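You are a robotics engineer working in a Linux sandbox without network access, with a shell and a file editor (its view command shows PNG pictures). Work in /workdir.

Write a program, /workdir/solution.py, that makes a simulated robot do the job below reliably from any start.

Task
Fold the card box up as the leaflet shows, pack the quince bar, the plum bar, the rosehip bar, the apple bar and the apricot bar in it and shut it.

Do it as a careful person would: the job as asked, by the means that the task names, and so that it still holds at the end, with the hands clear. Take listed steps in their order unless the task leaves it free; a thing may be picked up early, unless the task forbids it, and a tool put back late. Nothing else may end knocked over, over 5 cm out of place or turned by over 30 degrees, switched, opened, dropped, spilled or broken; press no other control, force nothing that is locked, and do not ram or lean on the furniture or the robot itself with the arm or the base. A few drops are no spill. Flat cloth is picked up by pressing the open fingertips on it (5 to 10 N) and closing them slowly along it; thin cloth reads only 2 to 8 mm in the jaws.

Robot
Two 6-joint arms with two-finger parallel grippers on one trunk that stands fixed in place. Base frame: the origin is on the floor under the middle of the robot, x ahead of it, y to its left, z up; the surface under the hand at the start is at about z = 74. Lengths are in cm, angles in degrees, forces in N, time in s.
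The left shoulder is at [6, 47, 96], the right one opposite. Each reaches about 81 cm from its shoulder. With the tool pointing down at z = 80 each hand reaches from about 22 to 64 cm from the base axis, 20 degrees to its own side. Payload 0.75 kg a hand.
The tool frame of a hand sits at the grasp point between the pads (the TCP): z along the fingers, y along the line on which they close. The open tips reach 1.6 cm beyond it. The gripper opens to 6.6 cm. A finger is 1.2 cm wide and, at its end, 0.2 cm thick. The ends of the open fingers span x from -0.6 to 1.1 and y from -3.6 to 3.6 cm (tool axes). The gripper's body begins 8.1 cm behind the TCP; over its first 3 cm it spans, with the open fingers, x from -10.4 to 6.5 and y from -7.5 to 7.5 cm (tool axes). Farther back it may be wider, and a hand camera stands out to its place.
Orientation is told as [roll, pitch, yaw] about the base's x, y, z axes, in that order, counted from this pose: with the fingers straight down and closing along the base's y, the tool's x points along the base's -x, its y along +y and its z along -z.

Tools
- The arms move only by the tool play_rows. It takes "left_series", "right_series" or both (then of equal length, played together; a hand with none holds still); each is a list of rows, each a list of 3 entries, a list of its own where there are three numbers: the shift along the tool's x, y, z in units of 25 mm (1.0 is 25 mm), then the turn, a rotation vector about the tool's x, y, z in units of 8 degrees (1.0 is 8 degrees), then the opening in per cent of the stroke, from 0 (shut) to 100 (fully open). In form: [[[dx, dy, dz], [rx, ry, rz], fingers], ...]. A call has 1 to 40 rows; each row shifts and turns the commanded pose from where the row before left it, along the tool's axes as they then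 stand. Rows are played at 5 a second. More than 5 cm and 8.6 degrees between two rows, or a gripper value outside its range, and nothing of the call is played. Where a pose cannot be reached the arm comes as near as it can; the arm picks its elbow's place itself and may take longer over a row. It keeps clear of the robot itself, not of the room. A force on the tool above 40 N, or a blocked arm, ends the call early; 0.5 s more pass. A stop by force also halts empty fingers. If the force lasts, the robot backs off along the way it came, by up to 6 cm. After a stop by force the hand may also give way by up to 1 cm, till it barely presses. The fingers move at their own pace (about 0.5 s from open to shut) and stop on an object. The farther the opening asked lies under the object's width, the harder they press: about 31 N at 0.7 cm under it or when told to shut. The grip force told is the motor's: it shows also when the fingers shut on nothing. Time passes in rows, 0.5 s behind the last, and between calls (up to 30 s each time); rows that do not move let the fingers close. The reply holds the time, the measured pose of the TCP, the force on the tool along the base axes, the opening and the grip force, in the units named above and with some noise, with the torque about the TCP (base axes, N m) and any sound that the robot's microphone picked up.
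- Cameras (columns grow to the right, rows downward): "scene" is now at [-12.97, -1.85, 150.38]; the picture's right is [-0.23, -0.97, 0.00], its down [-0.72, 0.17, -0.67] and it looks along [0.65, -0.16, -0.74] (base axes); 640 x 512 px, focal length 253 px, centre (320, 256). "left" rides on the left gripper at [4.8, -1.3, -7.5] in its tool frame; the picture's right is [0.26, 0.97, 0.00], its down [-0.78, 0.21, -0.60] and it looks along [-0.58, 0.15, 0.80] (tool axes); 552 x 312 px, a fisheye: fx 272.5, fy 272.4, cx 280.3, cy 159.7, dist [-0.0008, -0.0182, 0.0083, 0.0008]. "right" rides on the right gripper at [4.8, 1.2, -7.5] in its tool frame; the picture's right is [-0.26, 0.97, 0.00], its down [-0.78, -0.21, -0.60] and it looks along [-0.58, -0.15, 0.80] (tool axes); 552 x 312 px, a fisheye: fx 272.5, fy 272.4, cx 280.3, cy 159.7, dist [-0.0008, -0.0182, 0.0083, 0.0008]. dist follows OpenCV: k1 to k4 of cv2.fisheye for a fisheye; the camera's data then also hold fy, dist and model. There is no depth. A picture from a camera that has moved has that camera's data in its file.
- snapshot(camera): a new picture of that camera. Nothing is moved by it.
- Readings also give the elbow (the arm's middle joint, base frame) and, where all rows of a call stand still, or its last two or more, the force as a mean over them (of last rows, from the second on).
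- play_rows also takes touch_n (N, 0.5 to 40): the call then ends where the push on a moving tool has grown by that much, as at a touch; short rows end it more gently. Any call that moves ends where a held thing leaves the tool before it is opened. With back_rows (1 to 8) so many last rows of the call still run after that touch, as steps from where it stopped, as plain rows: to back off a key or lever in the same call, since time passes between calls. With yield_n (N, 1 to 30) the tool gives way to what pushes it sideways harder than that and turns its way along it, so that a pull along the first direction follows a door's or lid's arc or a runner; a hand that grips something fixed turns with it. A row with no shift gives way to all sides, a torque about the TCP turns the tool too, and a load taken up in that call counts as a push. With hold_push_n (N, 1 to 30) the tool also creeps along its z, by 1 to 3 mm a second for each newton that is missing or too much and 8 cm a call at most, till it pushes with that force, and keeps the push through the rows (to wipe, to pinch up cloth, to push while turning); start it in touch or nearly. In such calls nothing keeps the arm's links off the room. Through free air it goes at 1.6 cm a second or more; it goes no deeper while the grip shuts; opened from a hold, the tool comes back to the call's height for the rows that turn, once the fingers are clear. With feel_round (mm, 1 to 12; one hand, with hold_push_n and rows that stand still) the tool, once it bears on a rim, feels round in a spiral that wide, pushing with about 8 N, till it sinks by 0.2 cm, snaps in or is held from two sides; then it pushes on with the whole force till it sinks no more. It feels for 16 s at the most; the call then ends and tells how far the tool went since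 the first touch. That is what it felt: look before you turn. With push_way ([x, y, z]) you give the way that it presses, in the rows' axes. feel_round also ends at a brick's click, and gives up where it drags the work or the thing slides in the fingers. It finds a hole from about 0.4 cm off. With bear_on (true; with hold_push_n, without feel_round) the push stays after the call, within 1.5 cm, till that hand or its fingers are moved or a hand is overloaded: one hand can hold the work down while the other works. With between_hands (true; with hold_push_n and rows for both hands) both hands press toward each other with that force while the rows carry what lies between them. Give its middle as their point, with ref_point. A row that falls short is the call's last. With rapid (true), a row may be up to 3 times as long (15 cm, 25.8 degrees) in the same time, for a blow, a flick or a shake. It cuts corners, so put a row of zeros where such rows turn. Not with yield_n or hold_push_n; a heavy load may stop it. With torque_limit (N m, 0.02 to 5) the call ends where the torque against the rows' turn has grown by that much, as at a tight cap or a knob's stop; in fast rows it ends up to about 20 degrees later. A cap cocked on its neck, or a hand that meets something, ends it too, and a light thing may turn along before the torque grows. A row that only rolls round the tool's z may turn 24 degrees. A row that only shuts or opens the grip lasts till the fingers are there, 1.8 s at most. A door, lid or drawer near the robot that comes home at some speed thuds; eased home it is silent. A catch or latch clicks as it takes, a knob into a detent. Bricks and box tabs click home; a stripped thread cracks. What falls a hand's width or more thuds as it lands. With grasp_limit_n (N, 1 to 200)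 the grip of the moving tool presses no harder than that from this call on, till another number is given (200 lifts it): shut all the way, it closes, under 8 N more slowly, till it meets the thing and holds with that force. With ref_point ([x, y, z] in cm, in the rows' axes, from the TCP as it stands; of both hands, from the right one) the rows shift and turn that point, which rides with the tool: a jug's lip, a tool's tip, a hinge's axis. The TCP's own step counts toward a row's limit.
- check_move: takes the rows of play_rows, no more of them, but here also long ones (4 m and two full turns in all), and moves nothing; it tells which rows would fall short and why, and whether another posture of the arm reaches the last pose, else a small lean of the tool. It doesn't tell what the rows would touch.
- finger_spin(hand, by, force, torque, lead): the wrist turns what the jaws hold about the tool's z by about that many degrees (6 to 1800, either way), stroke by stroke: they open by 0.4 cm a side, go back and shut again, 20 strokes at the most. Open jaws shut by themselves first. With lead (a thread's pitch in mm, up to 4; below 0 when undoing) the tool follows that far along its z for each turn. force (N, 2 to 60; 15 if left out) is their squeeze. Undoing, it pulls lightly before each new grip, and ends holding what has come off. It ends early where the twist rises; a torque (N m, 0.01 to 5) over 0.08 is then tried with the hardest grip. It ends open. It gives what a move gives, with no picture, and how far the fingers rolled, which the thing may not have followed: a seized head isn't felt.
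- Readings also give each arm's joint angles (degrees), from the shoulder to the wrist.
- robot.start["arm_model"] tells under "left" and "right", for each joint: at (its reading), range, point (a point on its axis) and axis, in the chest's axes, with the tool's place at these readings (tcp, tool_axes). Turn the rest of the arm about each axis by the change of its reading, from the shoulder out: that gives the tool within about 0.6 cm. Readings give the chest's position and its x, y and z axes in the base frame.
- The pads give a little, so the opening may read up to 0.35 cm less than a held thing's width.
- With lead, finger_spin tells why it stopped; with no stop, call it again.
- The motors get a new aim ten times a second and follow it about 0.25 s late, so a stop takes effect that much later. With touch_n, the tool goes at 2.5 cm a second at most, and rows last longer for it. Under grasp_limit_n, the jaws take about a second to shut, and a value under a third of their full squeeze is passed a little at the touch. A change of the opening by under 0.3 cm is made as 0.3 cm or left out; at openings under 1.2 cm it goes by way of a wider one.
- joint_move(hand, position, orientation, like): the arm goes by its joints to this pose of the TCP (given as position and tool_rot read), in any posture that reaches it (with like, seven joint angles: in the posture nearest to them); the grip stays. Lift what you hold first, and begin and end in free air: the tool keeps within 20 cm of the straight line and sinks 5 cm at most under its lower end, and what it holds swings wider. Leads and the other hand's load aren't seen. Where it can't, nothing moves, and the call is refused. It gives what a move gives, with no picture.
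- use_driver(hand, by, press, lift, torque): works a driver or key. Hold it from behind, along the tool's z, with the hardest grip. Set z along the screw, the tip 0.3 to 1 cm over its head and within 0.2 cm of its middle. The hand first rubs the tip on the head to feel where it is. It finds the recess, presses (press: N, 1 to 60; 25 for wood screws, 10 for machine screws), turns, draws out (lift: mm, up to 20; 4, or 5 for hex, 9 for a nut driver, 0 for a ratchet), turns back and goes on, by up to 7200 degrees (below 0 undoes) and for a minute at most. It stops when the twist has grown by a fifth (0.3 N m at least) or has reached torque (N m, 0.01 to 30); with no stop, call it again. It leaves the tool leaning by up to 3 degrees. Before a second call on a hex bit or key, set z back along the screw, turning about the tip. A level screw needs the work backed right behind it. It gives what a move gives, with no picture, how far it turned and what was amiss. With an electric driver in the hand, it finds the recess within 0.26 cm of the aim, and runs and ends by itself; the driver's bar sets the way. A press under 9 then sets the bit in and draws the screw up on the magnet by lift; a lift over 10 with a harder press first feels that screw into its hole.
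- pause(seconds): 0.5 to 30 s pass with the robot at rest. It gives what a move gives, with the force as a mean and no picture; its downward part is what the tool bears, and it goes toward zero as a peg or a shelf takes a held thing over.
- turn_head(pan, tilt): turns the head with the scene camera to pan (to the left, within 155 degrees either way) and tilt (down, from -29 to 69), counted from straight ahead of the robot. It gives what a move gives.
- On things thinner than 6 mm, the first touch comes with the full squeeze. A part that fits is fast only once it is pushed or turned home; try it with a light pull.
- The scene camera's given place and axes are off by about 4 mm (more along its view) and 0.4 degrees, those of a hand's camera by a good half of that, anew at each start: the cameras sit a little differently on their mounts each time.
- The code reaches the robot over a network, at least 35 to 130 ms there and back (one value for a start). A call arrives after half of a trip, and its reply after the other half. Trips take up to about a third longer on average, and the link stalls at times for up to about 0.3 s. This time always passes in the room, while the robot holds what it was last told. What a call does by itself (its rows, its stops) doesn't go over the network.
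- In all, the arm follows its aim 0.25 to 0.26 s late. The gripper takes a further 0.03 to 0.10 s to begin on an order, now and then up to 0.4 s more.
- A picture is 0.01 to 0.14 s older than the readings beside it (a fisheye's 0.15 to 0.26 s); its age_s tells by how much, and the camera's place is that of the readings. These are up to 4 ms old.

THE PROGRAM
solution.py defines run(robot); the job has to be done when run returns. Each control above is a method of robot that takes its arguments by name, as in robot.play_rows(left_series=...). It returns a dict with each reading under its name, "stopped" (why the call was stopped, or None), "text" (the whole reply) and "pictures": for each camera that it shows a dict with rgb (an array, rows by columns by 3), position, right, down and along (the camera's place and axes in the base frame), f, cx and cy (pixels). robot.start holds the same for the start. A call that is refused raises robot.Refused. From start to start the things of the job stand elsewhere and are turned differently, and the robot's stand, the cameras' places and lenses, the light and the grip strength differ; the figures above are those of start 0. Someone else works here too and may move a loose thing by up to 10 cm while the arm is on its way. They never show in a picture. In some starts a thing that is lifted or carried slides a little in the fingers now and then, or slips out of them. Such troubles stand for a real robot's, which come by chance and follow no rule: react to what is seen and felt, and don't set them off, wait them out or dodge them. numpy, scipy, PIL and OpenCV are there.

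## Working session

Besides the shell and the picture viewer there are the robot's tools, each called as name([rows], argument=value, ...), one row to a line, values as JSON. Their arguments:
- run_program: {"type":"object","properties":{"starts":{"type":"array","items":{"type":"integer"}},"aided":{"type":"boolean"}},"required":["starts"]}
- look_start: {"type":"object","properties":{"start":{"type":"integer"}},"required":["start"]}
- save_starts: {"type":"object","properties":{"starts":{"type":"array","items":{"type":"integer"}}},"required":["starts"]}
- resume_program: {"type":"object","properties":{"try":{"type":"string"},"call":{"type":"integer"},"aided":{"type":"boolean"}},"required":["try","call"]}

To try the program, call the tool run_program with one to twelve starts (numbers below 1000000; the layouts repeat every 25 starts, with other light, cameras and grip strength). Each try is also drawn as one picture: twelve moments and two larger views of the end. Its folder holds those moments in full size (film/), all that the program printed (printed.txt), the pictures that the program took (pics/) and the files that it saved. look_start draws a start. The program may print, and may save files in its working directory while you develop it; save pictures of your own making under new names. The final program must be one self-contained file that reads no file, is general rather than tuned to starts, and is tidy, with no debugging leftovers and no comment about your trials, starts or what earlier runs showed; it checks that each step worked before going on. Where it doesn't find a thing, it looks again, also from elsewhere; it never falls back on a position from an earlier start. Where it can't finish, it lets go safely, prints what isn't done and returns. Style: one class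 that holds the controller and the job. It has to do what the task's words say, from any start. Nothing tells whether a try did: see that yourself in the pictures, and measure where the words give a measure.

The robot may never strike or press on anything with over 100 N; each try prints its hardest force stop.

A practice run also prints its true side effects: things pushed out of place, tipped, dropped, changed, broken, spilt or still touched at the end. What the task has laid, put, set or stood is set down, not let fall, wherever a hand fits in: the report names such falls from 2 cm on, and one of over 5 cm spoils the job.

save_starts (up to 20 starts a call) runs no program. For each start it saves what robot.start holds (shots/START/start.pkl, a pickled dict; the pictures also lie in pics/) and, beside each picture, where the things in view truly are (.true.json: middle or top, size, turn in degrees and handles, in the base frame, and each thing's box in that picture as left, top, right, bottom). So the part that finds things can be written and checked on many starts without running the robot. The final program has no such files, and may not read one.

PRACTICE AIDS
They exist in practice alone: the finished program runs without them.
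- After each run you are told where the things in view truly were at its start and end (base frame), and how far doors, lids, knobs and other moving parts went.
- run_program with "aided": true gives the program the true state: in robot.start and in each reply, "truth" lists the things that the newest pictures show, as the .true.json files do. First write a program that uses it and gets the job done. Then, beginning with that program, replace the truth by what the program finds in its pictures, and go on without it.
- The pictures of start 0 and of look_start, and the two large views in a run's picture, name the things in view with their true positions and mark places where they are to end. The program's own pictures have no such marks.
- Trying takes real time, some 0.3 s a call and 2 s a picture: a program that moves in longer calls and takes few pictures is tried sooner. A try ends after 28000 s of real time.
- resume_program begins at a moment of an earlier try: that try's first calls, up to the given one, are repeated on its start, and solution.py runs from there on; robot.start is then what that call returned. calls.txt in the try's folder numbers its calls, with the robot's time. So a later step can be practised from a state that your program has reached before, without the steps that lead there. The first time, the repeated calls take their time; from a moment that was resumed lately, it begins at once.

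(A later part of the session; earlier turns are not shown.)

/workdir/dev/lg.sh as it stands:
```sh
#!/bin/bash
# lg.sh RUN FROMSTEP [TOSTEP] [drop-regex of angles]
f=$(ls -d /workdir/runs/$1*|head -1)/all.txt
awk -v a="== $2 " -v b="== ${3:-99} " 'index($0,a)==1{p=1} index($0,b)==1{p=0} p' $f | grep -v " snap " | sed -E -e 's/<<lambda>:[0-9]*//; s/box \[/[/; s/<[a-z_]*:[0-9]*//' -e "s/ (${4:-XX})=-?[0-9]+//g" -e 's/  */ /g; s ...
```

run_program(starts=[4,0,3,5,6,7,8,11], aided=true)

```text
start 4: the program ran to its end; ended at 927 s after 478 calls; force stops 1, the hardest at 40 N; side effects: none; picture: runs/070_start4/film.png
truly, at the start (base frame, cm): card box middle [49.3, -24.0, 74.1], turned -178.0 degrees; quince bar middle [44.0, 28.8, 74.9], turned 74.0 degrees; card box inside top [49.3, -24.1, 74.3], turned -178.0 degrees; plum bar middle [64.8, 11.0, 74.9], turned -56.0 degrees; rosehip bar middle [32.4, 9.7, 74.9], turned -48.0 degrees; apple bar middle [52.7, 5.2, 74.9], turned 99.0 degrees; apricot bar middle [40.9, 4.2, 74.9], turned -6.0 degrees; card box right front ear middle [37.7, -12.4, 74.1], turned to 0.0 degrees (shut 90.0, open 0.0); card box right side middle [38.0, -24.3, 74.1], turned to 0.0 degrees (shut 90.0, open 0.0); card box inner wall middle [48.8, -7.5, 74.1], turned to 0.0 degrees (shut 90.0, open 0.0); card box front wall middle [48.9, -12.2, 74.1], turned to -0.0 degrees (shut 90.0, open 0.0); card box wall top middle [48.8, -9.9, 74.1], turned to 0.0 degrees (shut 90.0, open 0.0); card box right back ear middle [38.4, -36.0, 74.1], turned to 0.0 degrees (shut 90.0, open 0.0); card box left front ear middle [60.1, -11.7, 74.1], turned to 0.0 degrees (shut 90.0, open 0.0); card box back wall middle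 [49.6, -35.7, 74.1], turned to -0.0 degrees (shut 90.0, open 0.0); card box left side middle [60.5, -23.6, 74.1], turned to 0.0 degrees (shut 90.0, open 0.0)
truly, at the end (base frame, cm): card box inside top [36.5, -6.8, 74.3], turned 173.0 degrees; apricot bar middle [41.5, -2.9, 75.2], turned 174.0 degrees; card box back wall middle [35.5, -16.3, 76.2], turned to 90.1 degrees (shut 90.0, open 0.0); card box lid middle [36.5, -7.2, 77.9], turned to 92.1 degrees (shut 90.0, open 0.0); card box wall top middle [37.6, 2.6, 78.3], turned to 78.8 degrees (shut 90.0, open 0.0); card box inner wall middle [37.6, 2.2, 76.4], turned to 100.0 degrees (shut 90.0, open 0.0); card box right lid wing middle [27.8, -5.9, 76.3], turned to 87.3 degrees (shut 90.0, open 0.0); card box left side middle [45.7, -7.7, 76.2], turned to 89.2 degrees (shut 90.0, open 0.0); card box right side middle [27.4, -5.6, 76.2], turned to 89.2 degrees (shut 90.0, open 0.0)
truly, parts that move: card box right front ear turns from 90 (shut) to 0 (open) degrees: 0 at the start, -27.3 to 152.9 on the way, 89.5 at the end; card box right side turns from 90 (shut) to 0 (open) degrees: 0 at the start, 0 to 147.5 on the way, 89.2 at the end; card box inner wall turns from 90 (shut) to 0 (open) degrees: 0 at the start, 0 to 109.7 on the way, 100 at the end; card box front wall turns from 90 (shut) to 0 (open) degrees: -0 at the start, -16.1 to 91.2 on the way, 89.4 at the end; card box wall top turns from 90 (shut) to 0 (open) degrees: 0 at the start, 0 to 96.2 on the way, 78.8 at the end; card box right back ear turns from 90 (shut) to 0 (open) degrees: 0 at the start, -27.7 to 151.9 on the way, 89.6 at the end; card box left front ear turns from 90 (shut) to 0 (open) degrees: 0 at the start, -19 to 151.7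 on the way, 89.5 at the end; card box back wall turns from 90 (shut) to 0 (open) degrees: -0 at the start, -1.5 to 90.6 on the way, 90.1 at the end
The box is folded, packed and shut.
end 478 R=89 L=89 RF=90 LF=90 RB=90 LB=90 F=89 T=79 I=100 B=90 Lid=92 RW=87 LW=87 Fl=99 | R76/76 L71/70 LF88/88 LB88/89 RF88/89 RB88/88 RW66/67 Fl81/79 Fl102/100 LW65/66 worst sight [0.22 0.31 0.37] 1136s

start 0: the program ran to its end; ended at 892 s after 448 calls; force stops 0; side effects: none; picture: runs/070_start0/film.png
truly, at the start (base frame, cm): card box middle [47.4, -21.2, 74.1], turned 168.0 degrees; quince bar middle [35.8, 7.6, 74.9], turned 151.0 degrees; card box inside top [47.4, -21.4, 74.3], turned 168.0 degrees; plum bar middle [47.7, 9.8, 74.9], turned -104.0 degrees; rosehip bar middle [33.4, 19.8, 74.9], turned -144.0 degrees; apple bar middle [51.9, 27.9, 74.9], turned -105.0 degrees; apricot bar middle [38.4, 29.1, 74.9], turned 132.0 degrees; card box right front ear middle [38.9, -7.3, 74.1], turned to 0.0 degrees (shut 90.0, open 0.0); card box right side middle [36.4, -18.9, 74.1], turned to 0.0 degrees (shut 90.0, open 0.0); card box front wall middle [49.8, -9.7, 74.1], turned to -0.0 degrees (shut 90.0, open 0.0); card box wall top middle [50.3, -7.4, 74.1], turned to 0.0 degrees (shut 90.0, open 0.0); card box inner wall middle [50.7, -5.1, 74.1], turned to 0.0 degrees (shut 90.0, open 0.0); card box right back ear middle [34.1, -30.4, 74.1], turned to 0.0 degrees (shut 90.0, open 0.0); card box back wall middle [45.0, -32.7, 74.1], turned to -0.0 degrees (shut 90.0, open 0.0); card box left front ear middle [60.8, -11.9, 74.1], turned to 0.0 degrees (shut 90.0, open 0.0); card box left side middle [58.4, -23.5, 74.1], turned to 0.0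 degrees (shut 90.0, open 0.0)
truly, at the end (base frame, cm): card box middle [36.6, -6.5, 74.1], turned 172.0 degrees; quince bar middle [36.6, -6.8, 75.2], turned 172.0 degrees; card box inside top [36.5, -6.6, 74.3], turned 172.0 degrees; rosehip bar middle [31.2, -11.0, 75.2], turned -8.0 degrees; apricot bar middle [41.6, -3.1, 75.2], turned 172.0 degrees; card box back wall middle [35.3, -16.0, 76.2], turned to 90.0 degrees (shut 90.0, open 0.0); card box left back ear middle [42.1, -16.7, 76.2], turned to 89.5 degrees (shut 90.0, open 0.0); card box right back ear middle [28.5, -14.8, 76.2], turned to 89.5 degrees (shut 90.0, open 0.0); card box lid middle [36.5, -7.0, 77.9], turned to 92.3 degrees (shut 90.0, open 0.0); card box wall top middle [37.8, 2.8, 78.3], turned to 80.8 degrees (shut 90.0, open 0.0); card box front wall middle [37.9, 3.1, 76.2], turned to 89.4 degrees (shut 90.0, open 0.0); card box left lid wing middle [45.2, -8.0, 76.3], turned to 87.3 degrees (shut 90.0, open 0.0); card box right lid wing middle [27.8, -5.6, 76.3], turned to 87.3 degrees (shut 90.0, open 0.0); card box left side middle [45.7, -7.7, 76.2], turned to 89.2 degrees (shut 90.0, open 0.0); card box inner wall middle [37.8, 2.4, 76.3], turned to 98.0 degrees (shut 90.0, open 0.0); card box right side middle [27.5, -5.2, 76.2], turned to 89.2 degrees (shut 90.0, open 0.0)
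truly, parts that move: card box right front ear turns from 90 (shut) to 0 (open) degrees: 0 at the start, -24.2 to 153 on the way, 89.5 at the end; card box right side turns from 90 (shut) to 0 (open) degrees: 0 at the start, 0 to 146.4 on the way, 89.2 at the end; card box front wall turns from 90 (shut) to 0 (open) degrees: -0 at the start, -16.8 to 90.8 on the way, 89.4 at the end; card box wall top turns from 90 (shut) to 0 (open) degrees: 0 at the start, 0 to 97.9 on the way, 80.8 at the end; card box inner wall turns from 90 (shut) to 0 (open) degrees: 0 at the start, 0 to 110.1 on the way, 98 at the end; card box right back ear turns from 90 (shut) to 0 (open) degrees: 0 at the start, -24.6 to 151.8 on the way, 89.5 at the end; card box back wall turns from 90 (shut) to 0 (open) degrees: -0 at the start, -1.8 to 90.6 on the way, 90 at the end; card box left front ear turns from 90 (shut) to 0 (open) degrees: 0 at the start, -17.2 to 152.1 on the way, 89.5 at the end
The box is folded, packed and shut.
end 448 R=88 L=89 RF=90 LF=90 RB=90 LB=90 F=89 T=81 I=98 B=90 Lid=92 RW=87 LW=87 Fl=102 | R80/80 L76/74 LF88/87 LB88/88 RF88/89 RB88/87 RW67/67 Fl80/79 Fl103/102 LW66/67 worst sight [0.31 0.35 0.33] 1110s

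start 3: the program ran to its end; ended at 948 s after 476 calls; force stops 0; side effects: none; picture: runs/070_start3/film.png
truly, at the start (base frame, cm): card box middle [38.6, -16.3, 74.1], turned 156.0 degrees; quince bar middle [48.7, 10.2, 74.9], turned -139.0 degrees; card box inside top [38.6, -16.5, 74.3], turned 156.0 degrees; plum bar middle [31.7, 12.1, 74.9], turned 125.0 degrees; rosehip bar middle [54.4, 28.8, 74.9], turned 165.0 degrees; apple bar middle [32.5, 21.2, 74.9], turned 179.0 degrees; apricot bar middle [53.0, 19.3, 74.9], turned -33.0 degrees; card box right side middle [28.4, -11.8, 74.1], turned to 0.0 degrees (shut 90.0, open 0.0); card box right front ear middle [33.2, -0.9, 74.1], turned to 0.0 degrees (shut 90.0, open 0.0); card box front wall middle [43.3, -5.6, 74.1], turned to -0.0 degrees (shut 90.0, open 0.0); card box wall top middle [44.3, -3.4, 74.1], turned to 0.0 degrees (shut 90.0, open 0.0); card box inner wall middle [45.3, -1.2, 74.1], turned to 0.0 degrees (shut 90.0, open 0.0); card box right back ear middle [23.7, -22.5, 74.1], turned to 0.0 degrees (shut 90.0, open 0.0); card box back wall middle [33.9, -27.0, 74.1], turned to -0.0 degrees (shut 90.0, open 0.0); card box left side middle [48.9, -20.8, 74.1], turned to 0.0 degrees (shut 90.0, open 0.0); card box left front ear middle [53.7, -9.9, 74.1], turned to 0.0 degrees (shut 90.0, open 0.0)
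truly, at the end (base frame, cm): card box inside top [36.8, -8.1, 74.3], turned 177.0 degrees; plum bar middle [36.8, -8.5, 75.2], turned -3.0 degrees; rosehip bar middle [41.6, -4.0, 75.2], turned 178.0 degrees; apple bar middle [41.1, -13.2, 75.2], turned -3.0 degrees; apricot bar middle [31.7, -12.5, 75.2], turned 177.0 degrees; card box back wall middle [36.3, -17.6, 76.2], turned to 90.1 degrees (shut 90.0, open 0.0); card box right back ear middle [29.4, -16.9, 76.2], turned to 89.6 degrees (shut 90.0, open 0.0); card box left back ear middle [43.1, -17.6, 76.2], turned to 89.6 degrees (shut 90.0, open 0.0); card box lid middle [36.8, -8.4, 77.9], turned to 92.2 degrees (shut 90.0, open 0.0); card box right lid wing middle [28.0, -7.7, 76.3], turned to 87.3 degrees (shut 90.0, open 0.0); card box right side middle [27.6, -7.4, 76.2], turned to 89.2 degrees (shut 90.0, open 0.0); card box left lid wing middle [45.5, -8.7, 76.3], turned to 87.3 degrees (shut 90.0, open 0.0); card box wall top middle [37.3, 1.4, 78.3], turned to 79.7 degrees (shut 90.0, open 0.0); card box left side middle [46.0, -8.5, 76.2], turned to 89.2 degrees (shut 90.0, open 0.0); card box front wall middle [37.3, 1.7, 76.2], turned to 89.4 degrees (shut 90.0, open 0.0); card box inner wall middle [37.3, 1.0, 76.4], turned to 99.1 degrees (shut 90.0, open 0.0)
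truly, parts that move: card box right side turns from 90 (shut) to 0 (open) degrees: 0 at the start, 0 to 144.8 on the way, 89.2 at the end; card box right front ear turns from 90 (shut) to 0 (open) degrees: 0 at the start, -21.9 to 152.6 on the way, 89.5 at the end; card box front wall turns from 90 (shut) to 0 (open) degrees: -0 at the start, -16 to 90.9 on the way, 89.4 at the end; card box wall top turns from 90 (shut) to 0 (open) degrees: 0 at the start, 0 to 97.5 on the way, 79.7 at the end; card box inner wall turns from 90 (shut) to 0 (open) degrees: 0 at the start, 0 to 110.3 on the way, 99.1 at the end; card box right back ear turns from 90 (shut) to 0 (open) degrees: 0 at the start, -20.4 to 151.7 on the way, 89.6 at the end; card box back wall turns from 90 (shut) to 0 (open) degrees: -0 at the start, -1.9 to 90.6 on the way, 90.1 at the end; card box left side turns from 90 (shut) to 0 (open) degrees: 0 at the start, 0 to 143.7 on the way, 89.2 at the end
154 Trouble with the step 'fold the far side': the far side did not stay folded.
The box is folded, packed and shut.
end 476 R=89 L=89 RF=90 LF=90 RB=90 LB=90 F=89 T=80 I=99 B=90 Lid=92 RW=87 LW=87 Fl=100 | R79/79 L41/35 L43/35 L80/78 LF88/87 LB88/89 RF88/89 RB88/88 RW67/67 Fl81/79 Fl102/100 LW66/67 worst sight [0.13 0.39 0.36] 1211s

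start 5: the program ran to its end; ended at 925 s after 481 calls; force stops 0; side effects: none; picture: runs/070_start5/film.png
truly, at the start (base frame, cm): card box middle [39.1, -24.3, 74.1], turned 176.0 degrees; quince bar middle [43.0, 21.5, 74.9], turned -117.0 degrees; card box inside top [39.1, -24.5, 74.3], turned 176.0 degrees; plum bar middle [30.8, 13.5, 74.9], turned -130.0 degrees; rosehip bar middle [59.9, 16.2, 74.9], turned 42.0 degrees; apple bar middle [36.8, 4.3, 74.9], turned -169.0 degrees; apricot bar middle [54.4, -1.0, 74.9], turned -164.0 degrees; card box front wall middle [40.0, -12.6, 74.1], turned to -0.0 degrees (shut 90.0, open 0.0); card box left side middle [50.3, -25.2, 74.1], turned to 0.0 degrees (shut 90.0, open 0.0); card box wall top middle [40.2, -10.2, 74.1], turned to 0.0 degrees (shut 90.0, open 0.0); card box right side middle [28.0, -23.5, 74.1], turned to 0.0 degrees (shut 90.0, open 0.0); card box back wall middle [38.2, -36.0, 74.1], turned to -0.0 degrees (shut 90.0, open 0.0); card box inner wall middle [40.4, -7.9, 74.1], turned to 0.0 degrees (shut 90.0, open 0.0); card box left front ear middle [51.2, -13.3, 74.1], turned to 0.0 degrees (shut 90.0, open 0.0); card box right front ear middle [28.9, -11.6, 74.1], turned to 0.0 degrees (shut 90.0, open 0.0); card box left back ear middle [49.4, -36.8, 74.1], turned to 0.0 degrees (shut 90.0, open 0.0)
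truly, at the end (base frame, cm): card box inside top [36.3, -7.3, 74.3], turned 173.0 degrees; apple bar middle [41.3, -3.5, 75.2], turned -6.0 degrees; card box back wall middle [35.1, -16.7, 76.2], turned to 90.4 degrees (shut 90.0, open 0.0); card box lid middle [36.2, -7.6, 77.9], turned to 91.8 degrees (shut 90.0, open 0.0); card box wall top middle [37.4, 2.2, 78.3], turned to 80.6 degrees (shut 90.0, open 0.0); card box left lid wing middle [45.0, -8.4, 76.3], turned to 87.3 degrees (shut 90.0, open 0.0); card box right lid wing middle [27.5, -6.3, 76.3], turned to 87.3 degrees (shut 90.0, open 0.0); card box left side middle [45.4, -8.2, 76.2], turned to 89.2 degrees (shut 90.0, open 0.0); card box inner wall middle [37.4, 1.8, 76.3], turned to 98.2 degrees (shut 90.0, open 0.0); card box right side middle [27.2, -6.0, 76.2], turned to 89.2 degrees (shut 90.0, open 0.0)
truly, parts that move: card box front wall turns from 90 (shut) to 0 (open) degrees: -0 at the start, -16.5 to 90.9 on the way, 89.4 at the end; card box left side turns from 90 (shut) to 0 (open) degrees: 0 at the start, 0 to 143.8 on the way, 89.2 at the end; card box wall top turns from 90 (shut) to 0 (open) degrees: 0 at the start, 0 to 97 on the way, 80.6 at the end; card box right side turns from 90 (shut) to 0 (open) degrees: 0 at the start, 0 to 148.2 on the way, 89.2 at the end; card box back wall turns from 90 (shut) to 0 (open) degrees: -0 at the start, -1.4 to 90.6 on the way, 90.4 at the end; card box inner wall turns from 90 (shut) to 0 (open) degrees: 0 at the start, 0 to 107.7 on the way, 98.2 at the end; card box left front ear turns from 90 (shut) to 0 (open) degrees: 0 at the start, -17.6 to 151.7 on the way, 89.5 at the end; card box right front ear turns from 90 (shut) to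 0 (open) degrees: 0 at the start, -28.1 to 151.6 on the way, 89.5 at the end
The box is folded, packed and shut.
end 481 R=89 L=89 RF=90 LF=90 RB=90 LB=90 F=89 T=81 I=98 B=90 Lid=92 RW=87 LW=87 Fl=100 | R78/78 L78/76 LF88/88 LB88/87 RF88/89 RB88/89 RW67/67 Fl81/79 Fl102/100 LW67/67 worst sight [0.25 0.26 0.35] 1150s

start 6: the program ran to its end; ended at 912 s after 467 calls; force stops 0; side effects: none; picture: runs/070_start6/film.png
truly, at the start (base frame, cm): card box middle [45.7, -14.3, 74.1], turned 165.0 degrees; quince bar middle [50.3, 14.4, 74.9], turned 70.0 degrees; card box inside top [45.6, -14.4, 74.3], turned 165.0 degrees; plum bar middle [60.4, 19.0, 74.9], turned 74.0 degrees; rosehip bar middle [29.9, 17.6, 74.9], turned 21.0 degrees; apple bar middle [42.2, 38.0, 74.9], turned 73.0 degrees; apricot bar middle [38.0, 12.3, 74.9], turned -17.0 degrees; card box right side middle [34.8, -11.4, 74.1], turned to 0.0 degrees (shut 90.0, open 0.0); card box right front ear middle [37.9, 0.1, 74.1], turned to 0.0 degrees (shut 90.0, open 0.0); card box front wall middle [48.7, -2.9, 74.1], turned to -0.0 degrees (shut 90.0, open 0.0); card box wall top middle [49.3, -0.6, 74.1], turned to 0.0 degrees (shut 90.0, open 0.0); card box right back ear middle [31.9, -22.7, 74.1], turned to 0.0 degrees (shut 90.0, open 0.0); card box inner wall middle [49.9, 1.6, 74.1], turned to 0.0 degrees (shut 90.0, open 0.0); card box back wall middle [42.7, -25.6, 74.1], turned to -0.0 degrees (shut 90.0, open 0.0); card box left side middle [56.5, -17.2, 74.1], turned to 0.0 degrees (shut 90.0, open 0.0); card box left front ear middle [59.6, -5.7, 74.1], turned to 0.0 degrees (shut 90.0, open 0.0)
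truly, at the end (base frame, cm): card box middle [35.4, -7.3, 74.1], turned 173.0 degrees; quince bar middle [30.0, -11.7, 75.2], turned 172.0 degrees; card box inside top [35.3, -7.5, 74.3], turned 173.0 degrees; plum bar middle [39.3, -12.7, 75.2], turned -7.0 degrees; rosehip bar middle [40.4, -3.9, 75.2], turned 172.0 degrees; apple bar middle [31.1, -2.7, 75.2], turned 172.0 degrees; apricot bar middle [35.4, -7.8, 75.2], turned 172.0 degrees; card box back wall middle [34.1, -16.9, 76.2], turned to 90.3 degrees (shut 90.0, open 0.0); card box left back ear middle [41.0, -17.4, 76.2], turned to 89.7 degrees (shut 90.0, open 0.0); card box lid middle [35.3, -7.8, 77.9], turned to 91.9 degrees (shut 90.0, open 0.0); card box wall top middle [36.6, 2.0, 78.3], turned to 79.8 degrees (shut 90.0, open 0.0); card box front wall middle [36.6, 2.3, 76.2], turned to 89.4 degrees (shut 90.0, open 0.0); card box left lid wing middle [44.0, -8.7, 76.3], turned to 87.3 degrees (shut 90.0, open 0.0); card box right lid wing middle [26.6, -6.5, 76.3], turned to 87.3 degrees (shut 90.0, open 0.0); card box left side middle [44.5, -8.5, 76.2], turned to 89.2 degrees (shut 90.0, open 0.0); card box inner wall middle [36.5, 1.6, 76.4], turned to 99.1 degrees (shut 90.0, open 0.0)
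truly, parts that move: card box right side turns from 90 (shut) to 0 (open) degrees: 0 at the start, 0 to 147.1 on the way, 88.4 at the end; card box right front ear turns from 90 (shut) to 0 (open) degrees: 0 at the start, -27.6 to 152 on the way, 89.5 at the end; card box front wall turns from 90 (shut) to 0 (open) degrees: -0 at the start, -13.5 to 91.6 on the way, 89.4 at the end; card box wall top turns from 90 (shut) to 0 (open) degrees: 0 at the start, 0 to 96.8 on the way, 79.8 at the end; card box right back ear turns from 90 (shut) to 0 (open) degrees: 0 at the start, -26.9 to 152.4 on the way, 89.7 at the end; card box inner wall turns from 90 (shut) to 0 (open) degrees: 0 at the start, 0 to 110.3 on the way, 99.1 at the end; card box back wall turns from 90 (shut) to 0 (open) degrees: -0 at the start, -1.5 to 90.6 on the way, 90.3 at the end; card box left side turns from 90 (shut) to 0 (open) degrees: 0 at the start, 0 to 140.3 on the way, 89.2 at the end
The box is folded, packed and shut.
end 467 R=88 L=89 RF=90 LF=90 RB=90 LB=90 F=89 T=80 I=99 B=90 Lid=92 RW=87 LW=87 Fl=102 | R78/78 L72/72 LF88/88 LB88/89 RF88/88 RB88/88 RW67/67 Fl81/79 Fl103/101 LW65/66 worst sight [0.13 0.34 0.55] 1159s

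start 7: the program ran to its end; ended at 913 s after 461 calls; force stops 0; side effects: none; picture: runs/070_start7/film.png
truly, at the start (base frame, cm): card box middle [48.0, -18.2, 74.1], turned 177.0 degrees; quince bar middle [55.9, 10.0, 74.9], turned -148.0 degrees; card box inside top [48.0, -18.4, 74.3], turned 177.0 degrees; plum bar middle [29.5, 11.7, 74.9], turned -55.0 degrees; rosehip bar middle [47.0, 6.0, 74.9], turned 63.0 degrees; apple bar middle [40.8, 20.0, 74.9], turned 21.0 degrees; apricot bar middle [30.3, 2.8, 74.9], turned 6.0 degrees; card box right side middle [36.8, -17.6, 74.1], turned to 0.0 degrees (shut 90.0, open 0.0); card box right back ear middle [36.2, -29.2, 74.1], turned to 0.0 degrees (shut 90.0, open 0.0); card box back wall middle [47.4, -29.9, 74.1], turned to -0.0 degrees (shut 90.0, open 0.0); card box right front ear middle [37.5, -5.7, 74.1], turned to 0.0 degrees (shut 90.0, open 0.0); card box front wall middle [48.7, -6.5, 74.1], turned to -0.0 degrees (shut 90.0, open 0.0); card box right lid wing middle [36.5, -40.8, 74.1], turned to 0.0 degrees (shut 90.0, open 0.0); card box wall top middle [48.8, -4.1, 74.1], turned to 0.0 degrees (shut 90.0, open 0.0); card box inner wall middle [48.9, -1.8, 74.1], turned to 0.0 degrees (shut 90.0, open 0.0); card box left side middle [59.2, -18.8, 74.1], turned to 0.0 degrees (shut 90.0, open 0.0)
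truly, at the end (base frame, cm): card box inside top [35.7, -7.0, 74.3], turned 173.0 degrees; rosehip bar middle [40.9, -2.7, 75.2], turned 173.0 degrees; card box back wall middle [34.6, -16.4, 76.2], turned to 90.1 degrees (shut 90.0, open 0.0); card box lid middle [35.6, -7.3, 77.9], turned to 92.1 degrees (shut 90.0, open 0.0); card box right lid wing middle [27.0, -6.1, 76.3], turned to 87.3 degrees (shut 90.0, open 0.0); iron ring weight middle [32.0, 73.2, 75.3], turned -90.0 degrees; card box wall top middle [36.8, 2.5, 78.3], turned to 80.7 degrees (shut 90.0, open 0.0); card box right side middle [26.6, -5.8, 76.2], turned to 89.2 degrees (shut 90.0, open 0.0); card box left side middle [44.8, -7.9, 76.2], turned to 89.2 degrees (shut 90.0, open 0.0); card box inner wall middle [36.7, 2.1, 76.3], turned to 98.1 degrees (shut 90.0, open 0.0)
truly, parts that move: card box right side turns from 90 (shut) to 0 (open) degrees: 0 at the start, 0 to 148.4 on the way, 89.2 at the end; card box right back ear turns from 90 (shut) to 0 (open) degrees: 0 at the start, -30.3 to 152.6 on the way, 89.6 at the end; card box back wall turns from 90 (shut) to 0 (open) degrees: -0 at the start, -1.9 to 90.6 on the way, 90.1 at the end; card box right front ear turns from 90 (shut) to 0 (open) degrees: 0 at the start, -29.7 to 151.7 on the way, 89.5 at the end; card box front wall turns from 90 (shut) to 0 (open) degrees: -0 at the start, -16 to 90.9 on the way, 89.4 at the end; card box right lid wing turns from 90 (shut) to 0 (open) degrees: 0 at the start, 0 to 118.4 on the way, 87.3 at the end; card box wall top turns from 90 (shut) to 0 (open) degrees: 0 at the start, 0 to 97.1 on the way, 80.7 at the end; card box inner wall turns from 90 (shut) to 0 (open) degrees: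 0 at the start, 0 to 109.4 on the way, 98.1 at the end
The box is folded, packed and shut.
end 461 R=89 L=89 RF=90 LF=90 RB=90 LB=90 F=89 T=81 I=98 B=90 Lid=92 RW=87 LW=87 Fl=101 | R81/81 L74/73 LF88/88 LB88/88 RF88/88 RB88/88 RW67/67 Fl81/79 Fl104/101 LW66/66 worst sight [0.19 0.13 0.51] 1162s

start 8: the program ran to its end; ended at 1001 s after 499 calls; force stops 0; side effects: none; picture: runs/070_start8/film.png
truly, at the start (base frame, cm): card box middle [39.7, -27.7, 74.1], turned -167.0 degrees; quince bar middle [31.0, -3.7, 74.9], turned 27.0 degrees; card box inside top [39.8, -27.8, 74.3], turned -167.0 degrees; plum bar middle [35.6, 9.7, 74.9], turned -11.0 degrees; rosehip bar middle [44.1, -2.2, 74.9], turned -70.0 degrees; apple bar middle [44.7, 10.0, 74.9], turned 159.0 degrees; apricot bar middle [54.2, -3.3, 74.9], turned -15.0 degrees; card box right side middle [28.8, -30.3, 74.1], turned to 0.0 degrees (shut 90.0, open 0.0); card box front wall middle [37.0, -16.3, 74.1], turned to -0.0 degrees (shut 90.0, open 0.0); card box right front ear middle [26.1, -18.7, 74.1], turned to 0.0 degrees (shut 90.0, open 0.0); card box wall top middle [36.5, -13.9, 74.1], turned to 0.0 degrees (shut 90.0, open 0.0); card box inner wall middle [35.9, -11.7, 74.1], turned to 0.0 degrees (shut 90.0, open 0.0); card box left side middle [50.6, -25.1, 74.1], turned to 0.0 degrees (shut 90.0, open 0.0); card box back wall middle [42.4, -39.1, 74.1], turned to -0.0 degrees (shut 90.0, open 0.0); card box right back ear middle [31.5, -41.6, 74.1], turned to 0.0 degrees (shut 90.0, open 0.0); card box left front ear middle [47.9, -13.5, 74.1], turned to 0.0 degrees (shut 90.0, open 0.0)
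truly, at the end (base frame, cm): quince bar middle [40.8, -3.5, 75.2], turned 174.0 degrees; card box inside top [35.8, -7.5, 74.3], turned 173.0 degrees; card box back wall middle [34.7, -16.9, 76.2], turned to 90.3 degrees (shut 90.0, open 0.0); card box lid middle [35.8, -7.8, 77.9], turned to 91.9 degrees (shut 90.0, open 0.0); card box wall top middle [37.0, 1.9, 78.3], turned to 79.8 degrees (shut 90.0, open 0.0); iron ring weight middle [32.0, 73.2, 75.3], turned -90.0 degrees; card box right lid wing middle [27.1, -6.6, 76.3], turned to 87.3 degrees (shut 90.0, open 0.0); card box left side middle [45.0, -8.5, 76.2], turned to 89.2 degrees (shut 90.0, open 0.0); card box right side middle [26.7, -6.3, 76.2], turned to 89.2 degrees (shut 90.0, open 0.0); card box inner wall middle [36.9, 1.5, 76.4], turned to 99.1 degrees (shut 90.0, open 0.0)
truly, parts that move: card box right side turns from 90 (shut) to 0 (open) degrees: 0 at the start, 0 to 146.6 on the way, 89.2 at the end; card box front wall turns from 90 (shut) to 0 (open) degrees: -0 at the start, -14.1 to 91.4 on the way, 89.4 at the end; card box right front ear turns from 90 (shut) to 0 (open) degrees: 0 at the start, -28.9 to 149.9 on the way, 89.5 at the end; card box wall top turns from 90 (shut) to 0 (open) degrees: 0 at the start, -0.1 to 98.4 on the way, 79.8 at the end; card box inner wall turns from 90 (shut) to 0 (open) degrees: 0 at the start, 0 to 109.5 on the way, 99.1 at the end; card box left side turns from 90 (shut) to 0 (open) degrees: 0 at the start, 0 to 142.5 on the way, 89.2 at the end; card box back wall turns from 90 (shut) to 0 (open) degrees: -0 at the start, -1.9 to 90.6 on the way, 90.3 at the end; card box right back ear turns from 90 (shut) to 0 (open) degrees: 0 at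 the start, -28.1 to 152.2 on the way, 89.7 at the end
126 Trouble with the step 'fold the near side': the left hand did not get hold of the blank.
The box is folded, packed and shut.
end 499 R=89 L=89 RF=90 LF=90 RB=90 LB=90 F=89 T=80 I=99 B=90 Lid=92 RW=87 LW=87 Fl=99 | R1/0 R80/80 L74/72 LF88/87 LB88/87 RF88/89 RB88/88 RW66/66 Fl81/79 Fl102/99 LW66/66 worst sight [0.2  0.28 0.47] 1237s

start 11: the program ran to its end; ended at 960 s after 498 calls; force stops 0; side effects: none; picture: runs/070_start11/film.png
truly, at the start (base frame, cm): card box middle [34.2, -18.6, 74.1], turned 173.0 degrees; quince bar middle [30.4, 14.7, 74.9], turned 98.0 degrees; card box inside top [34.2, -18.7, 74.3], turned 173.0 degrees; plum bar middle [35.5, 22.4, 74.9], turned 141.0 degrees; rosehip bar middle [55.1, 27.0, 74.9], turned -106.0 degrees; apple bar middle [41.6, 12.1, 74.9], turned 165.0 degrees; apricot bar middle [56.0, 16.7, 74.9], turned -79.0 degrees; card box right front ear middle [24.5, -5.4, 74.1], turned to 0.0 degrees (shut 90.0, open 0.0); card box wall top middle [35.9, -4.5, 74.1], turned to 0.0 degrees (shut 90.0, open 0.0); card box front wall middle [35.6, -6.9, 74.1], turned to -0.0 degrees (shut 90.0, open 0.0); card box inner wall middle [36.2, -2.2, 74.1], turned to 0.0 degrees (shut 90.0, open 0.0); card box right side middle [23.1, -17.2, 74.1], turned to 0.0 degrees (shut 90.0, open 0.0); card box left front ear middle [46.8, -8.1, 74.1], turned to 0.0 degrees (shut 90.0, open 0.0); card box left side middle [45.3, -19.9, 74.1], turned to 0.0 degrees (shut 90.0, open 0.0); card box right back ear middle [21.7, -28.8, 74.1], turned to 0.0 degrees (shut 90.0, open 0.0); card box back wall middle [32.8, -30.2, 74.1], turned to -0.0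 degrees (shut 90.0, open 0.0)
truly, at the end (base frame, cm): quince bar middle [40.7, -3.2, 75.2], turned -5.0 degrees; card box inside top [35.7, -7.0, 74.3], turned 175.0 degrees; card box back wall middle [34.8, -16.5, 76.2], turned to 90.1 degrees (shut 90.0, open 0.0); card box lid middle [35.6, -7.3, 77.9], turned to 92.1 degrees (shut 90.0, open 0.0); card box wall top middle [36.6, 2.5, 78.3], turned to 79.7 degrees (shut 90.0, open 0.0); card box right lid wing middle [26.9, -6.3, 76.3], turned to 87.3 degrees (shut 90.0, open 0.0); card box front wall middle [36.6, 2.8, 76.2], turned to 89.4 degrees (shut 90.0, open 0.0); card box right side middle [26.6, -6.0, 76.2], turned to 89.2 degrees (shut 90.0, open 0.0); card box left side middle [44.8, -7.7, 76.2], turned to 89.2 degrees (shut 90.0, open 0.0); card box inner wall middle [36.6, 2.1, 76.4], turned to 99.1 degrees (shut 90.0, open 0.0)
truly, parts that move: card box right front ear turns from 90 (shut) to 0 (open) degrees: 0 at the start, -24.4 to 151.1 on the way, 89.5 at the end; card box wall top turns from 90 (shut) to 0 (open) degrees: 0 at the start, 0 to 96.7 on the way, 79.7 at the end; card box front wall turns from 90 (shut) to 0 (open) degrees: -0 at the start, -14.3 to 91 on the way, 89.4 at the end; card box inner wall turns from 90 (shut) to 0 (open) degrees: 0 at the start, 0 to 109.2 on the way, 99.1 at the end; card box right side turns from 90 (shut) to 0 (open) degrees: 0 at the start, 0 to 146.4 on the way, 89.2 at the end; card box left front ear turns from 90 (shut) to 0 (open) degrees: 0 at the start, -16.6 to 151.7 on the way, 89.5 at the end; card box left side turns from 90 (shut) to 0 (open) degrees: 0 at the start, 0 to 143.4 on the way, 89.2 at the end; card box right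 back ear turns from 90 (shut) to 0 (open) degrees: 0 at the start, -24.7 to 152.7 on the way, 89.6 at the end
156 Trouble with the step 'fold the far side': the far side did not stay folded.
437 Trouble with the step 'pack the bars': a bar slipped from the fingers.
The box is folded, packed and shut.
end 498 R=89 L=89 RF=90 LF=90 RB=90 LB=90 F=89 T=80 I=99 B=90 Lid=92 RW=87 LW=87 Fl=100 | R78/78 L37/32 L34/32 L79/78 LF88/87 LB88/87 RF88/88 RB88/90 RW67/66 Fl80/79 Fl103/101 LW65/66 worst sight [0.17 0.32 0.5 ] 1224s
```

View /workdir/runs/070_start4/film.png

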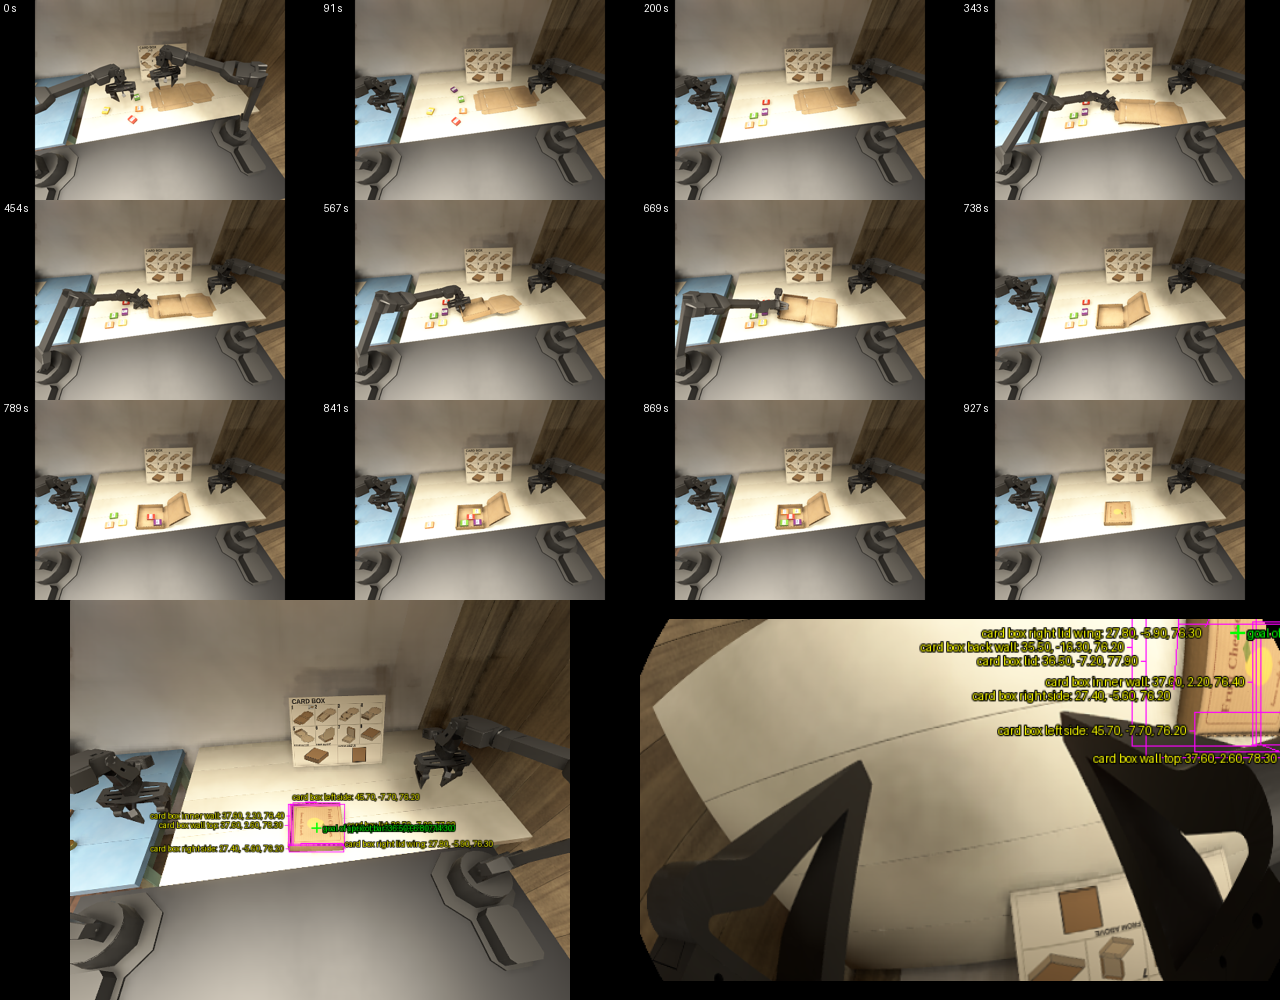

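```bash
cd /workdir && dev/lg.sh 070_start3 3 4 'R|RF|RB' | head -32; grep -B2 -A2 "passed its limit" runs/070_start4/all.txt | cut -c1-330
```

```text
== 3 fold the far side
129 place:1044 l e[0.3 -0.2 0.4] F[-10 10 7] w0.2/30 [36.7 -19.1 0. ] [0 0 -15] F=18 T=9 I=13
 seen off [0.05 -0.02 0.03]
131 pinch_upright:1057 l e[-0.1 0.2 -0.2] F[8 -8 -8] w0.2/30 [35.3 -18.6 4.4] [-4 -25 -16] F=10 T=3 I=6
 tipped: expected off [0.63 -0.16 0.42 1.02 -0.14 0.77] seen off [-0.18 -0.07 0.52 0.88 0.35 0.52] 215
133 pinch_upright:1064 r e[0. 0.2 0. ] F[-15 -5 -1] w5.0/0 [35.3 -18.6 4.4] [-4 -26 -16] F=10 T=3 I=6
134 pinch_upright:1065 r e[0. 0.1 -0.2] F[14 6 -4] w5.0/0 [35.4 -18.6 4.5] [-4 -26 -16] F=10 T=3 I=6
135 pinch_upright:1066 r e[0.4 -0.4 -0.1] F[14 3 0] w1.5/1 [34.8 -18.6 4.6] [-5 -27 -17] L=3 F=9 T=3 I=7
136 pinch_upright:1067 r e[0.1 -0.3 0.2] F[12 3 -2] w0.3/30 [35. -18.6 4. ] [-3 -25 -17] L=30 F=12 T=2 I=4 B=4
137 pinch_upright:1070 l e[0.5 0.1 0.3] F[-10 10 5] w0.2/30 r e[-0. 0.1 0.7] F[0 0 17] w0.2/30 [36.6 -18.8 0. ] [0 0 -16] L=85 LF=-14 F=17 T=10 I=13
138 fold_side:1106 r e[0.3 -0.4 0.1] F[2 0 4] w1.7/1 [36. -19. 0.] [0 0 -17] L=59 LF=-6 F=16 T=10 I=14
139 fold_side:1107 r e[0.4 -0.3 0.2] F[2 -1 -8] w1.6/0 [35.7 -19. 0.2] [-1 0 -18] L=56 LF=-4 F=16 T=10 I=14
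140 fold_side:1108 r e[0.5 -0.2 0.5] F[4 0 0] w0.4/30 [35.9 -19.1 0. ] [0 0 -17] L=67 LF=-8 F=16 T=10 I=14
141 fold_side:1110 r e[1.5 -0.3 1.7] F[3 -2 19] w0.6/30 [36. -19.1 0. ] [0 0 -17] L=82 LF=-13 F=16 T=10 I=14
142 fold_side:1111 r e[1.4 -0.4 1.3] F[7 0 12] w1.6/6 [35.7 -19. 0. ] [0 0 -17] L=74 LF=-11 F=16 T=10 I=14
143 fold_side:1112 r e[2.2 -0.6 2.2] F[13 -4 26] w1.8/12 [35.7 -19. 0. ] [0 0 -18] L=74 LF=-11 F=16 T=10 I=14
144 fold_side:1113 r e[2.2 -0.6 2.2] F[13 -3 26] w1.8/12 [35.7 -19. 0. ] [0 0 -18] L=74 LF=-11 F=16 T=10 I=14
145 fold_side:1114 [35.6 -19. 0. ] [0 0 -18] L=73 LF=-11 F=16 T=10 I=14
146 fold_side:1115 r e[0.1 0.1 0.1] F[-10 -4 3] w1.5/0 [35.7 -19. 0. ] [0 0 -18] L=37 F=15 T=10 I=14
147 fold_side:1116 r e[0.2 0.1 0.1] F[-5 -1 3] w2.7/0 [35.7 -19.1 0. ] [0 0 -18] L=35 F=15 T=10 I=14
148 fold_side:1117 r e[0.2 0. 0.1] F[1 0 -6] w2.7/0 [35.7 -19.1 0. ] [0 0 -18] L=35 F=15 T=10 I=14
149 rest:692 r e[-0.1 0. 0. ] F[7 2 1] w6.6/0 [35.7 -19.1 0. ] [0 0 -18] L=35 F=15 T=10 I=14
 seen off [0.13 -0.05 0.1 ]
151 look_from:733 r e[0.1 0.1 -0. ] F[-11 -7 0] w6.6/0 [35.7 -19.1 0. ] [0 0 -18] L=35 F=15 T=10 I=14
152 look_from:734 [35.7 -19.1 0. ] [0 0 -18] L=35 F=15 T=10 I=14
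154 rest:692 r e[0. 0. 0.2] F[8 2 2] w6.6/0 [35.7 -19.1 0. ] [0 0 -18] L=35 F=15 T=10 I=14
 fold far side seen 41 true 35
 CHECK the far side did not stay folded
155 recover:1358 l e[0.1 -0.3 0.2] F[-2 3 3] w0.2/30 [35.7 -19.1 0. ] [0 0 -18] L=35 F=15 T=10 I=14
== 3 fold the far side
 seen off [0.01 0. 0.04]
157 look_from:733 r e[-0. -0. -0.] F[-10 -7 -1] w6.6/0 [35.7 -19.1 0. ] [0 0 -18] L=35 F=15 T=10 I=14
274 fold_front_wall:1204  l e[-0.2 -0.6  0.5] F[-4  4  0] w2.7/1 box [37.9 -7.9  0. ] [ 0  0 -5] R=90 L=90 RF=89 LF=89 RB=88 LB=89 F=88 T=94 I=50
275 fold_front_wall:1205  l e[-0.1  0.  -0.1] F[-8 12  5] w2.6/1 box [37.9 -7.9  0. ] [ 0  0 -5] R=90 L=90 RF=89 LF=89 RB=88 LB=89 F=88 T=95 I=60
276 fold_front_wall:1206  l e[ 0.1  0.5 -0.1] F[-10  14   1] w0.8/33 box [38.  -8.1  0. ] [ 0  0 -6] R=88 L=88 RF=90 LF=90 RB=88 LB=89 F=90 T=70 I=110 stopped in row 1 (right hand): the force on the tool passed its limit at 40 N (the readings are from after the stop); the commanded pose is now the measured one
277 fold_front_wall:1206  l e[ 0.2  0.4 -0.2] F[-1 10  2] w0.8/33 r e[ 0.2 -0.   0.2] F[ 3  2 24] w6.6/0 box [38.  -8.2  0. ] [ 0  0 -6] R=88 L=88 RF=90 LF=90 RB=88 LB=89 F=90 T=71 I=110
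278 fold_front_wall:1208  l e[ 0.1 -0.3 -0.2] F[ 15 -14  -6] w1.1/33 box [38.1 -8.2  0. ] [ 0  0 -6] R=88 L=88 RF=90 LF=90 RB=88 LB=89 F=90 T=69 I=109
```

```bash
cd /workdir && cat > dev/side.py <<'E'
import re,sys,glob
for d in sorted(sum((glob.glob(f'/workdir/runs/{p}*') for p in sys.argv[1:]),[])):
    out=[]; key=None
    for l in open(d+'/all.txt'):
        if l.startswith('=='):
            key={'2':'R','3':'L'}.get(l.split()[1])
            if key: out.append('| '+key)
        elif key and ('fold_side' in l.split('<')[0] or ('pinch_upright' in l and ' l e' in l and ' r e' in l)):
            a=re.search(r' %s=(\d+)'%key,l); b=re.search(r'box \[ *([\d.]+)',l); out.append((a[1] if a else '0')+('(%s)'%b[1] if len(out)<99 and sum('(' in o for o in out[max(i for i,o in enumerate(out) if o[0]=='|'):])<4 else ''))
    print(d.split('/')[-1],' '.join(out))
E
python3 dev/side.py 066 070
```

```text
066_start1 | R 6(40.8) 88(39.7) 64(40.2) 61(40.4) 87 134 123 140 143 148 80 80 80 | L 85(35.8) 59(35.2) 57(34.8) 87(35.7) 135 120 139 140 144 121 78 78 78
066_start10 | R 69(40.4) 51(40.9) 56(40.9) 87(39.9) 133 118 140 142 146 76 76 76 | L 88(35.9) 62(35.1) 61(34.8) 86(35.4) 134 124 140 142 145 79 79 79
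066_start15 | R 87(41.1) 66(41.6) 62(41.8) 88(41.2) 134 122 140 142 147 79 79 79 | L 84(37.) 63(36.3) 59(36.1) 86(36.9) 135 121 138 140 144 75 75 75
066_start2 | R 87(40.1) 60(40.7) 59(40.9) 87(40.) 134 122 140 142 147 81 81 81 | L 66(35.7) 57(35.3) 51(34.9) 86(36.) 134 121 138 140 145 79 79 79
066_start22 | R 88(40.3) 67(40.8) 63(41.) 88(40.4) 134 122 140 142 148 82 82 82 | L 6(33.7) 86(35.5) 63(35.) 58(34.7) 87 135 124 139 141 144 76 76 76
066_start23 | R 86(40.6) 63(41.) 60(41.1) 86(40.4) 134 122 140 143 147 80 80 80 | L 85(35.8) 63(35.3) 59(35.) 84(35.5) 134 123 137 141 143 112 72 72 72
066_start4 | R 88(40.9) 66(41.3) 63(41.6) 88(40.8) 134 119 139 142 146 78 78 78 | L 86(36.4) 59(35.8) 56(35.4) 86(36.3) 135 116 137 140 140 103 68 68 68
066_start9 | R 88(40.3) 66(40.8) 64(41.) 87(40.4) 134 119 139 141 145 81 81 81 | L 86(35.7) 58(35.1) 56(34.8) 85(35.6) 134 114 137 139 144 71 71 71
070_start0 | R 88(40.6) 64(41.) 61(41.3) 87(40.5) 134 123 140 142 146 80 80 80 | L 85(37.3) 59(36.6) 56(36.1) 72(36.5) 134 119 138 140 144 74 74 74
070_start11 | R 85(40.1) 63(40.5) 60(40.8) 83(40.) 133 123 140 142 146 78 78 78 | L 80(36.1) 59(35.4) 54(35.2) 61(35.1) 41 41 41 41 41 41 36 32 32 | L 88(36.3) 64(35.7) 60(35.4) 72(35.5) 133 124 139 140 143 78 78 78
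070_start3 | R 87(41.1) 65(41.4) 62(41.6) 87(40.9) 133 117 138 140 145 79 79 79 | L 85(36.6) 59(36.) 56(35.7) 67(35.9) 82 74 74 74 73 37 35 35 | L 88(36.6) 67(36.3) 63(36.) 87(36.6) 134 124 138 140 144 78 78 78
070_start4 | R 88(40.8) 63(41.2) 59(41.3) 87(40.8) 134 123 140 142 148 76 76 76 | L 85(36.9) 59(36.1) 57(35.8) 87(36.6) 135 118 138 139 142 107 70 70 70
070_start5 | R 87(40.6) 60(41.1) 60(41.2) 87(40.5) 134 123 140 142 148 78 78 78 | L 6(34.3) 84(36.3) 58(35.8) 62(35.7) 86 135 122 138 140 144 76 76 76
070_start6 | R 86(40.) 61(40.5) 59(40.7) 82(40.2) 133 123 140 142 147 78 78 78 | L 82(35.4) 59(34.9) 56(34.5) 82(35.1) 134 118 137 138 140 106 72 72 72
070_start7 | R 3(41.1) 87(40.2) 65(40.6) 63(40.7) 85 134 124 142 144 148 81 81 81 | L 82(35.6) 62(35.) 57(34.8) 82(35.4) 134 122 138 140 143 73 73 73
070_start8 | R | R 84(41.) 62(41.5) 58(41.8) 80(41.2) 133 122 141 143 147 121 80 80 80 | L 81(36.1) 57(35.4) 54(35.1) 77(35.7) 134 123 137 139 142 107 72 72 72
```

```bash
cd /workdir && dev/lg.sh 070_start8 2 3 | head -42 | cut -c1-150
```

```text
== 2 fold the near side
 seen off [-0.01 -0.02 -0.05]
114 press:710 r e[-0. 0.1 -0. ] F[-7 -3 2] w0.0/17 [39.7 -27.7 0. ] [0 0 13] 
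115 press:711 r e[-0.2 0.1 0.1] F[-3 -2 20] w0.0/17 [39.7 -27.7 0. ] [0 0 13] 
116 take_inner_wall:999 l e[-0.1 0.1 -0.1] F[-6 11 4] w6.6/0 [39.7 -27.7 0. ] [0 0 13] 
117 sighted:1021 [39.7 -27.7 0. ] [0 0 13] 
119 take_inner_wall:1006 l e[0. 0. -0.] F[-5 8 8] w6.6/0 [39.7 -27.7 0. ] [0 0 13] 
120 take_inner_wall:1007 l e[-0.7 -0.3 -0. ] F[-7 14 7] w6.6/1 [39.7 -27.7 0. ] [0 0 13] 
121 take_inner_wall:1008 l e[-0. 0.2 -0. ] F[-9 23 12] w6.6/1 [39.8 -28. 0. ] [0 0 13] 
122 take_inner_wall:1010 l e[0.7 0.9 -0.4] F[-15 31 8] w6.6/1 [40.4 -30. 0. ] [0 0 12] T=6 I=7
123 take_inner_wall:1011 l e[-0.1 -0. -0.1] F[7 -9 -9] w4.3/0 [40.4 -30.1 0. ] [0 0 11] 
124 take_inner_wall:1012 l e[-0.1 0.1 -0.2] F[7 -9 -8] w0.0/14 [40.4 -30.1 0. ] [0 0 11] 
125 take_inner_wall:1013 r e[0.2 0.1 0.2] F[3 1 -6] w0.0/17 [40.3 -30. 0.1] [0 0 12] 
126 rest:692 r e[0.2 -0. 0.1] F[1 0 -6] w6.6/0 [40.3 -30. 0.1] [0 0 12] 
 CHECK the left hand did not get hold of the blank
127 let_go:1345 l e[-0. 0.1 -0.2] F[-1 2 -1] w2.0/0 [40.3 -30. 0.1] [0 0 12] 
128 let_go:1348 l e[-0. -0.1 -0.2] F[-2 2 -6] w2.0/0 [40.3 -30. 0.1] [0 0 12] 
129 rest:692 l e[-0.2 0.1 0.1] F[-2 0 -6] w6.6/0 [40.3 -30. 0.1] [0 0 12] 
== 2 fold the near side
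 seen off [-0.01 -0.04 -0.06]
131 look_from:733 r e[0.1 0.1 -0.1] F[-8 -4 0] w6.6/0 [40.3 -30. 0.1] [0 0 12] 
132 look_from:734 [40.3 -30. 0.1] [0 0 12] 
134 rest:692 r e[-0.1 0. -0. ] F[8 2 1] w6.6/0 [40.3 -30. 0.1] [0 0 12] 
 fold near side seen 1 true 0
 seen off [-0.02 -0.04 -0.06]
136 press:710 r e[0.1 0.1 -0.1] F[-7 -4 2] w0.0/17 [40.3 -30. 0.1] [0 0 12] 
137 press:711 r e[-0. 0. 0.1] F[2 0 25] w0.0/17 [40.3 -30. 0. ] [0 0 12] 
138 take_inner_wall:999 l e[0. 0. -0.] F[-9 13 4] w6.6/0 [40.3 -30. 0. ] [0 0 12] 
139 sighted:1021 [40.3 -30. 0. ] [0 0 12] 
141 take_inner_wall:1006 l e[0.1 0.1 0. ] F[-7 10 8] w6.6/0 [40.3 -30. 0. ] [0 0 12] 
142 take_inner_wall:1007 l e[-0.7 -0.6 0.1] F[-6 12 7] w6.6/0 [40.3 -30. 0. ] [0 0 12] F=4
143 take_inner_wall:1008 l e[-0.9 -0.6 -0. ] F[-7 15 6] w6.6/0 [40.3 -30. 0. ] [0 0 12] F=4
144 take_inner_wall:1010 l e[-0.5 -0.5 0.4] F[-14 22 4] w6.6/0 [40.3 -30. 0. ] [0 0 12] F=23 T=8 I=6
145 take_inner_wall:1011 l e[-0.5 -0.5 0. ] F[13 -22 -5] w0.2/22 [40.3 -29.9 0. ] [0 0 12] F=20 T=9 I=11
146 take_inner_wall:1012 l e[-0.5 -0.5 0. ] F[11 -20 -6] w0.2/22 [40.3 -29.9 0. ] [0 0 12] F=20 T=9 I=11
147 take_inner_wall:1013 r e[0. 0.2 0. ] F[0 0 -6] w0.0/17 [40.3 -29.7 0. ] [0 0 11] F=20 T=10 I=11
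148 rest:692 r e[-0.1 0.1 -0.1] F[0 1 -5] w6.6/0 [40.3 -29.7 0. ] [0 0 12] F=20 T=10 I=11
149 place:1044 l e[0.1 -0.1 0.2] F[-10 8 7] w0.2/22 [40.4 -16.8 0. ] [0 0 -3] F=21 T=9 I=10
 seen off [0.01 -0.09 -0.03]
151 pinch_upright:1057 l e[0.1 -0. 0.1] F[-12 8 6] w0.2/22 [41.3 -16.8 5.6] [1 25 -4] F=13
 tipped: expected off [0.38 -0.19 0.41 -0.37 0.67 0.47] seen off [0.2 -0.11 -0.14 -0.02 -0.45 -0.07] 205
153 pinch_upright:1064 r e[-0.1 0.1 -0.2] F[-3 -8 0] w5.0/0 [41.3 -16.8 5.6] [1 25 -4] F=13
```

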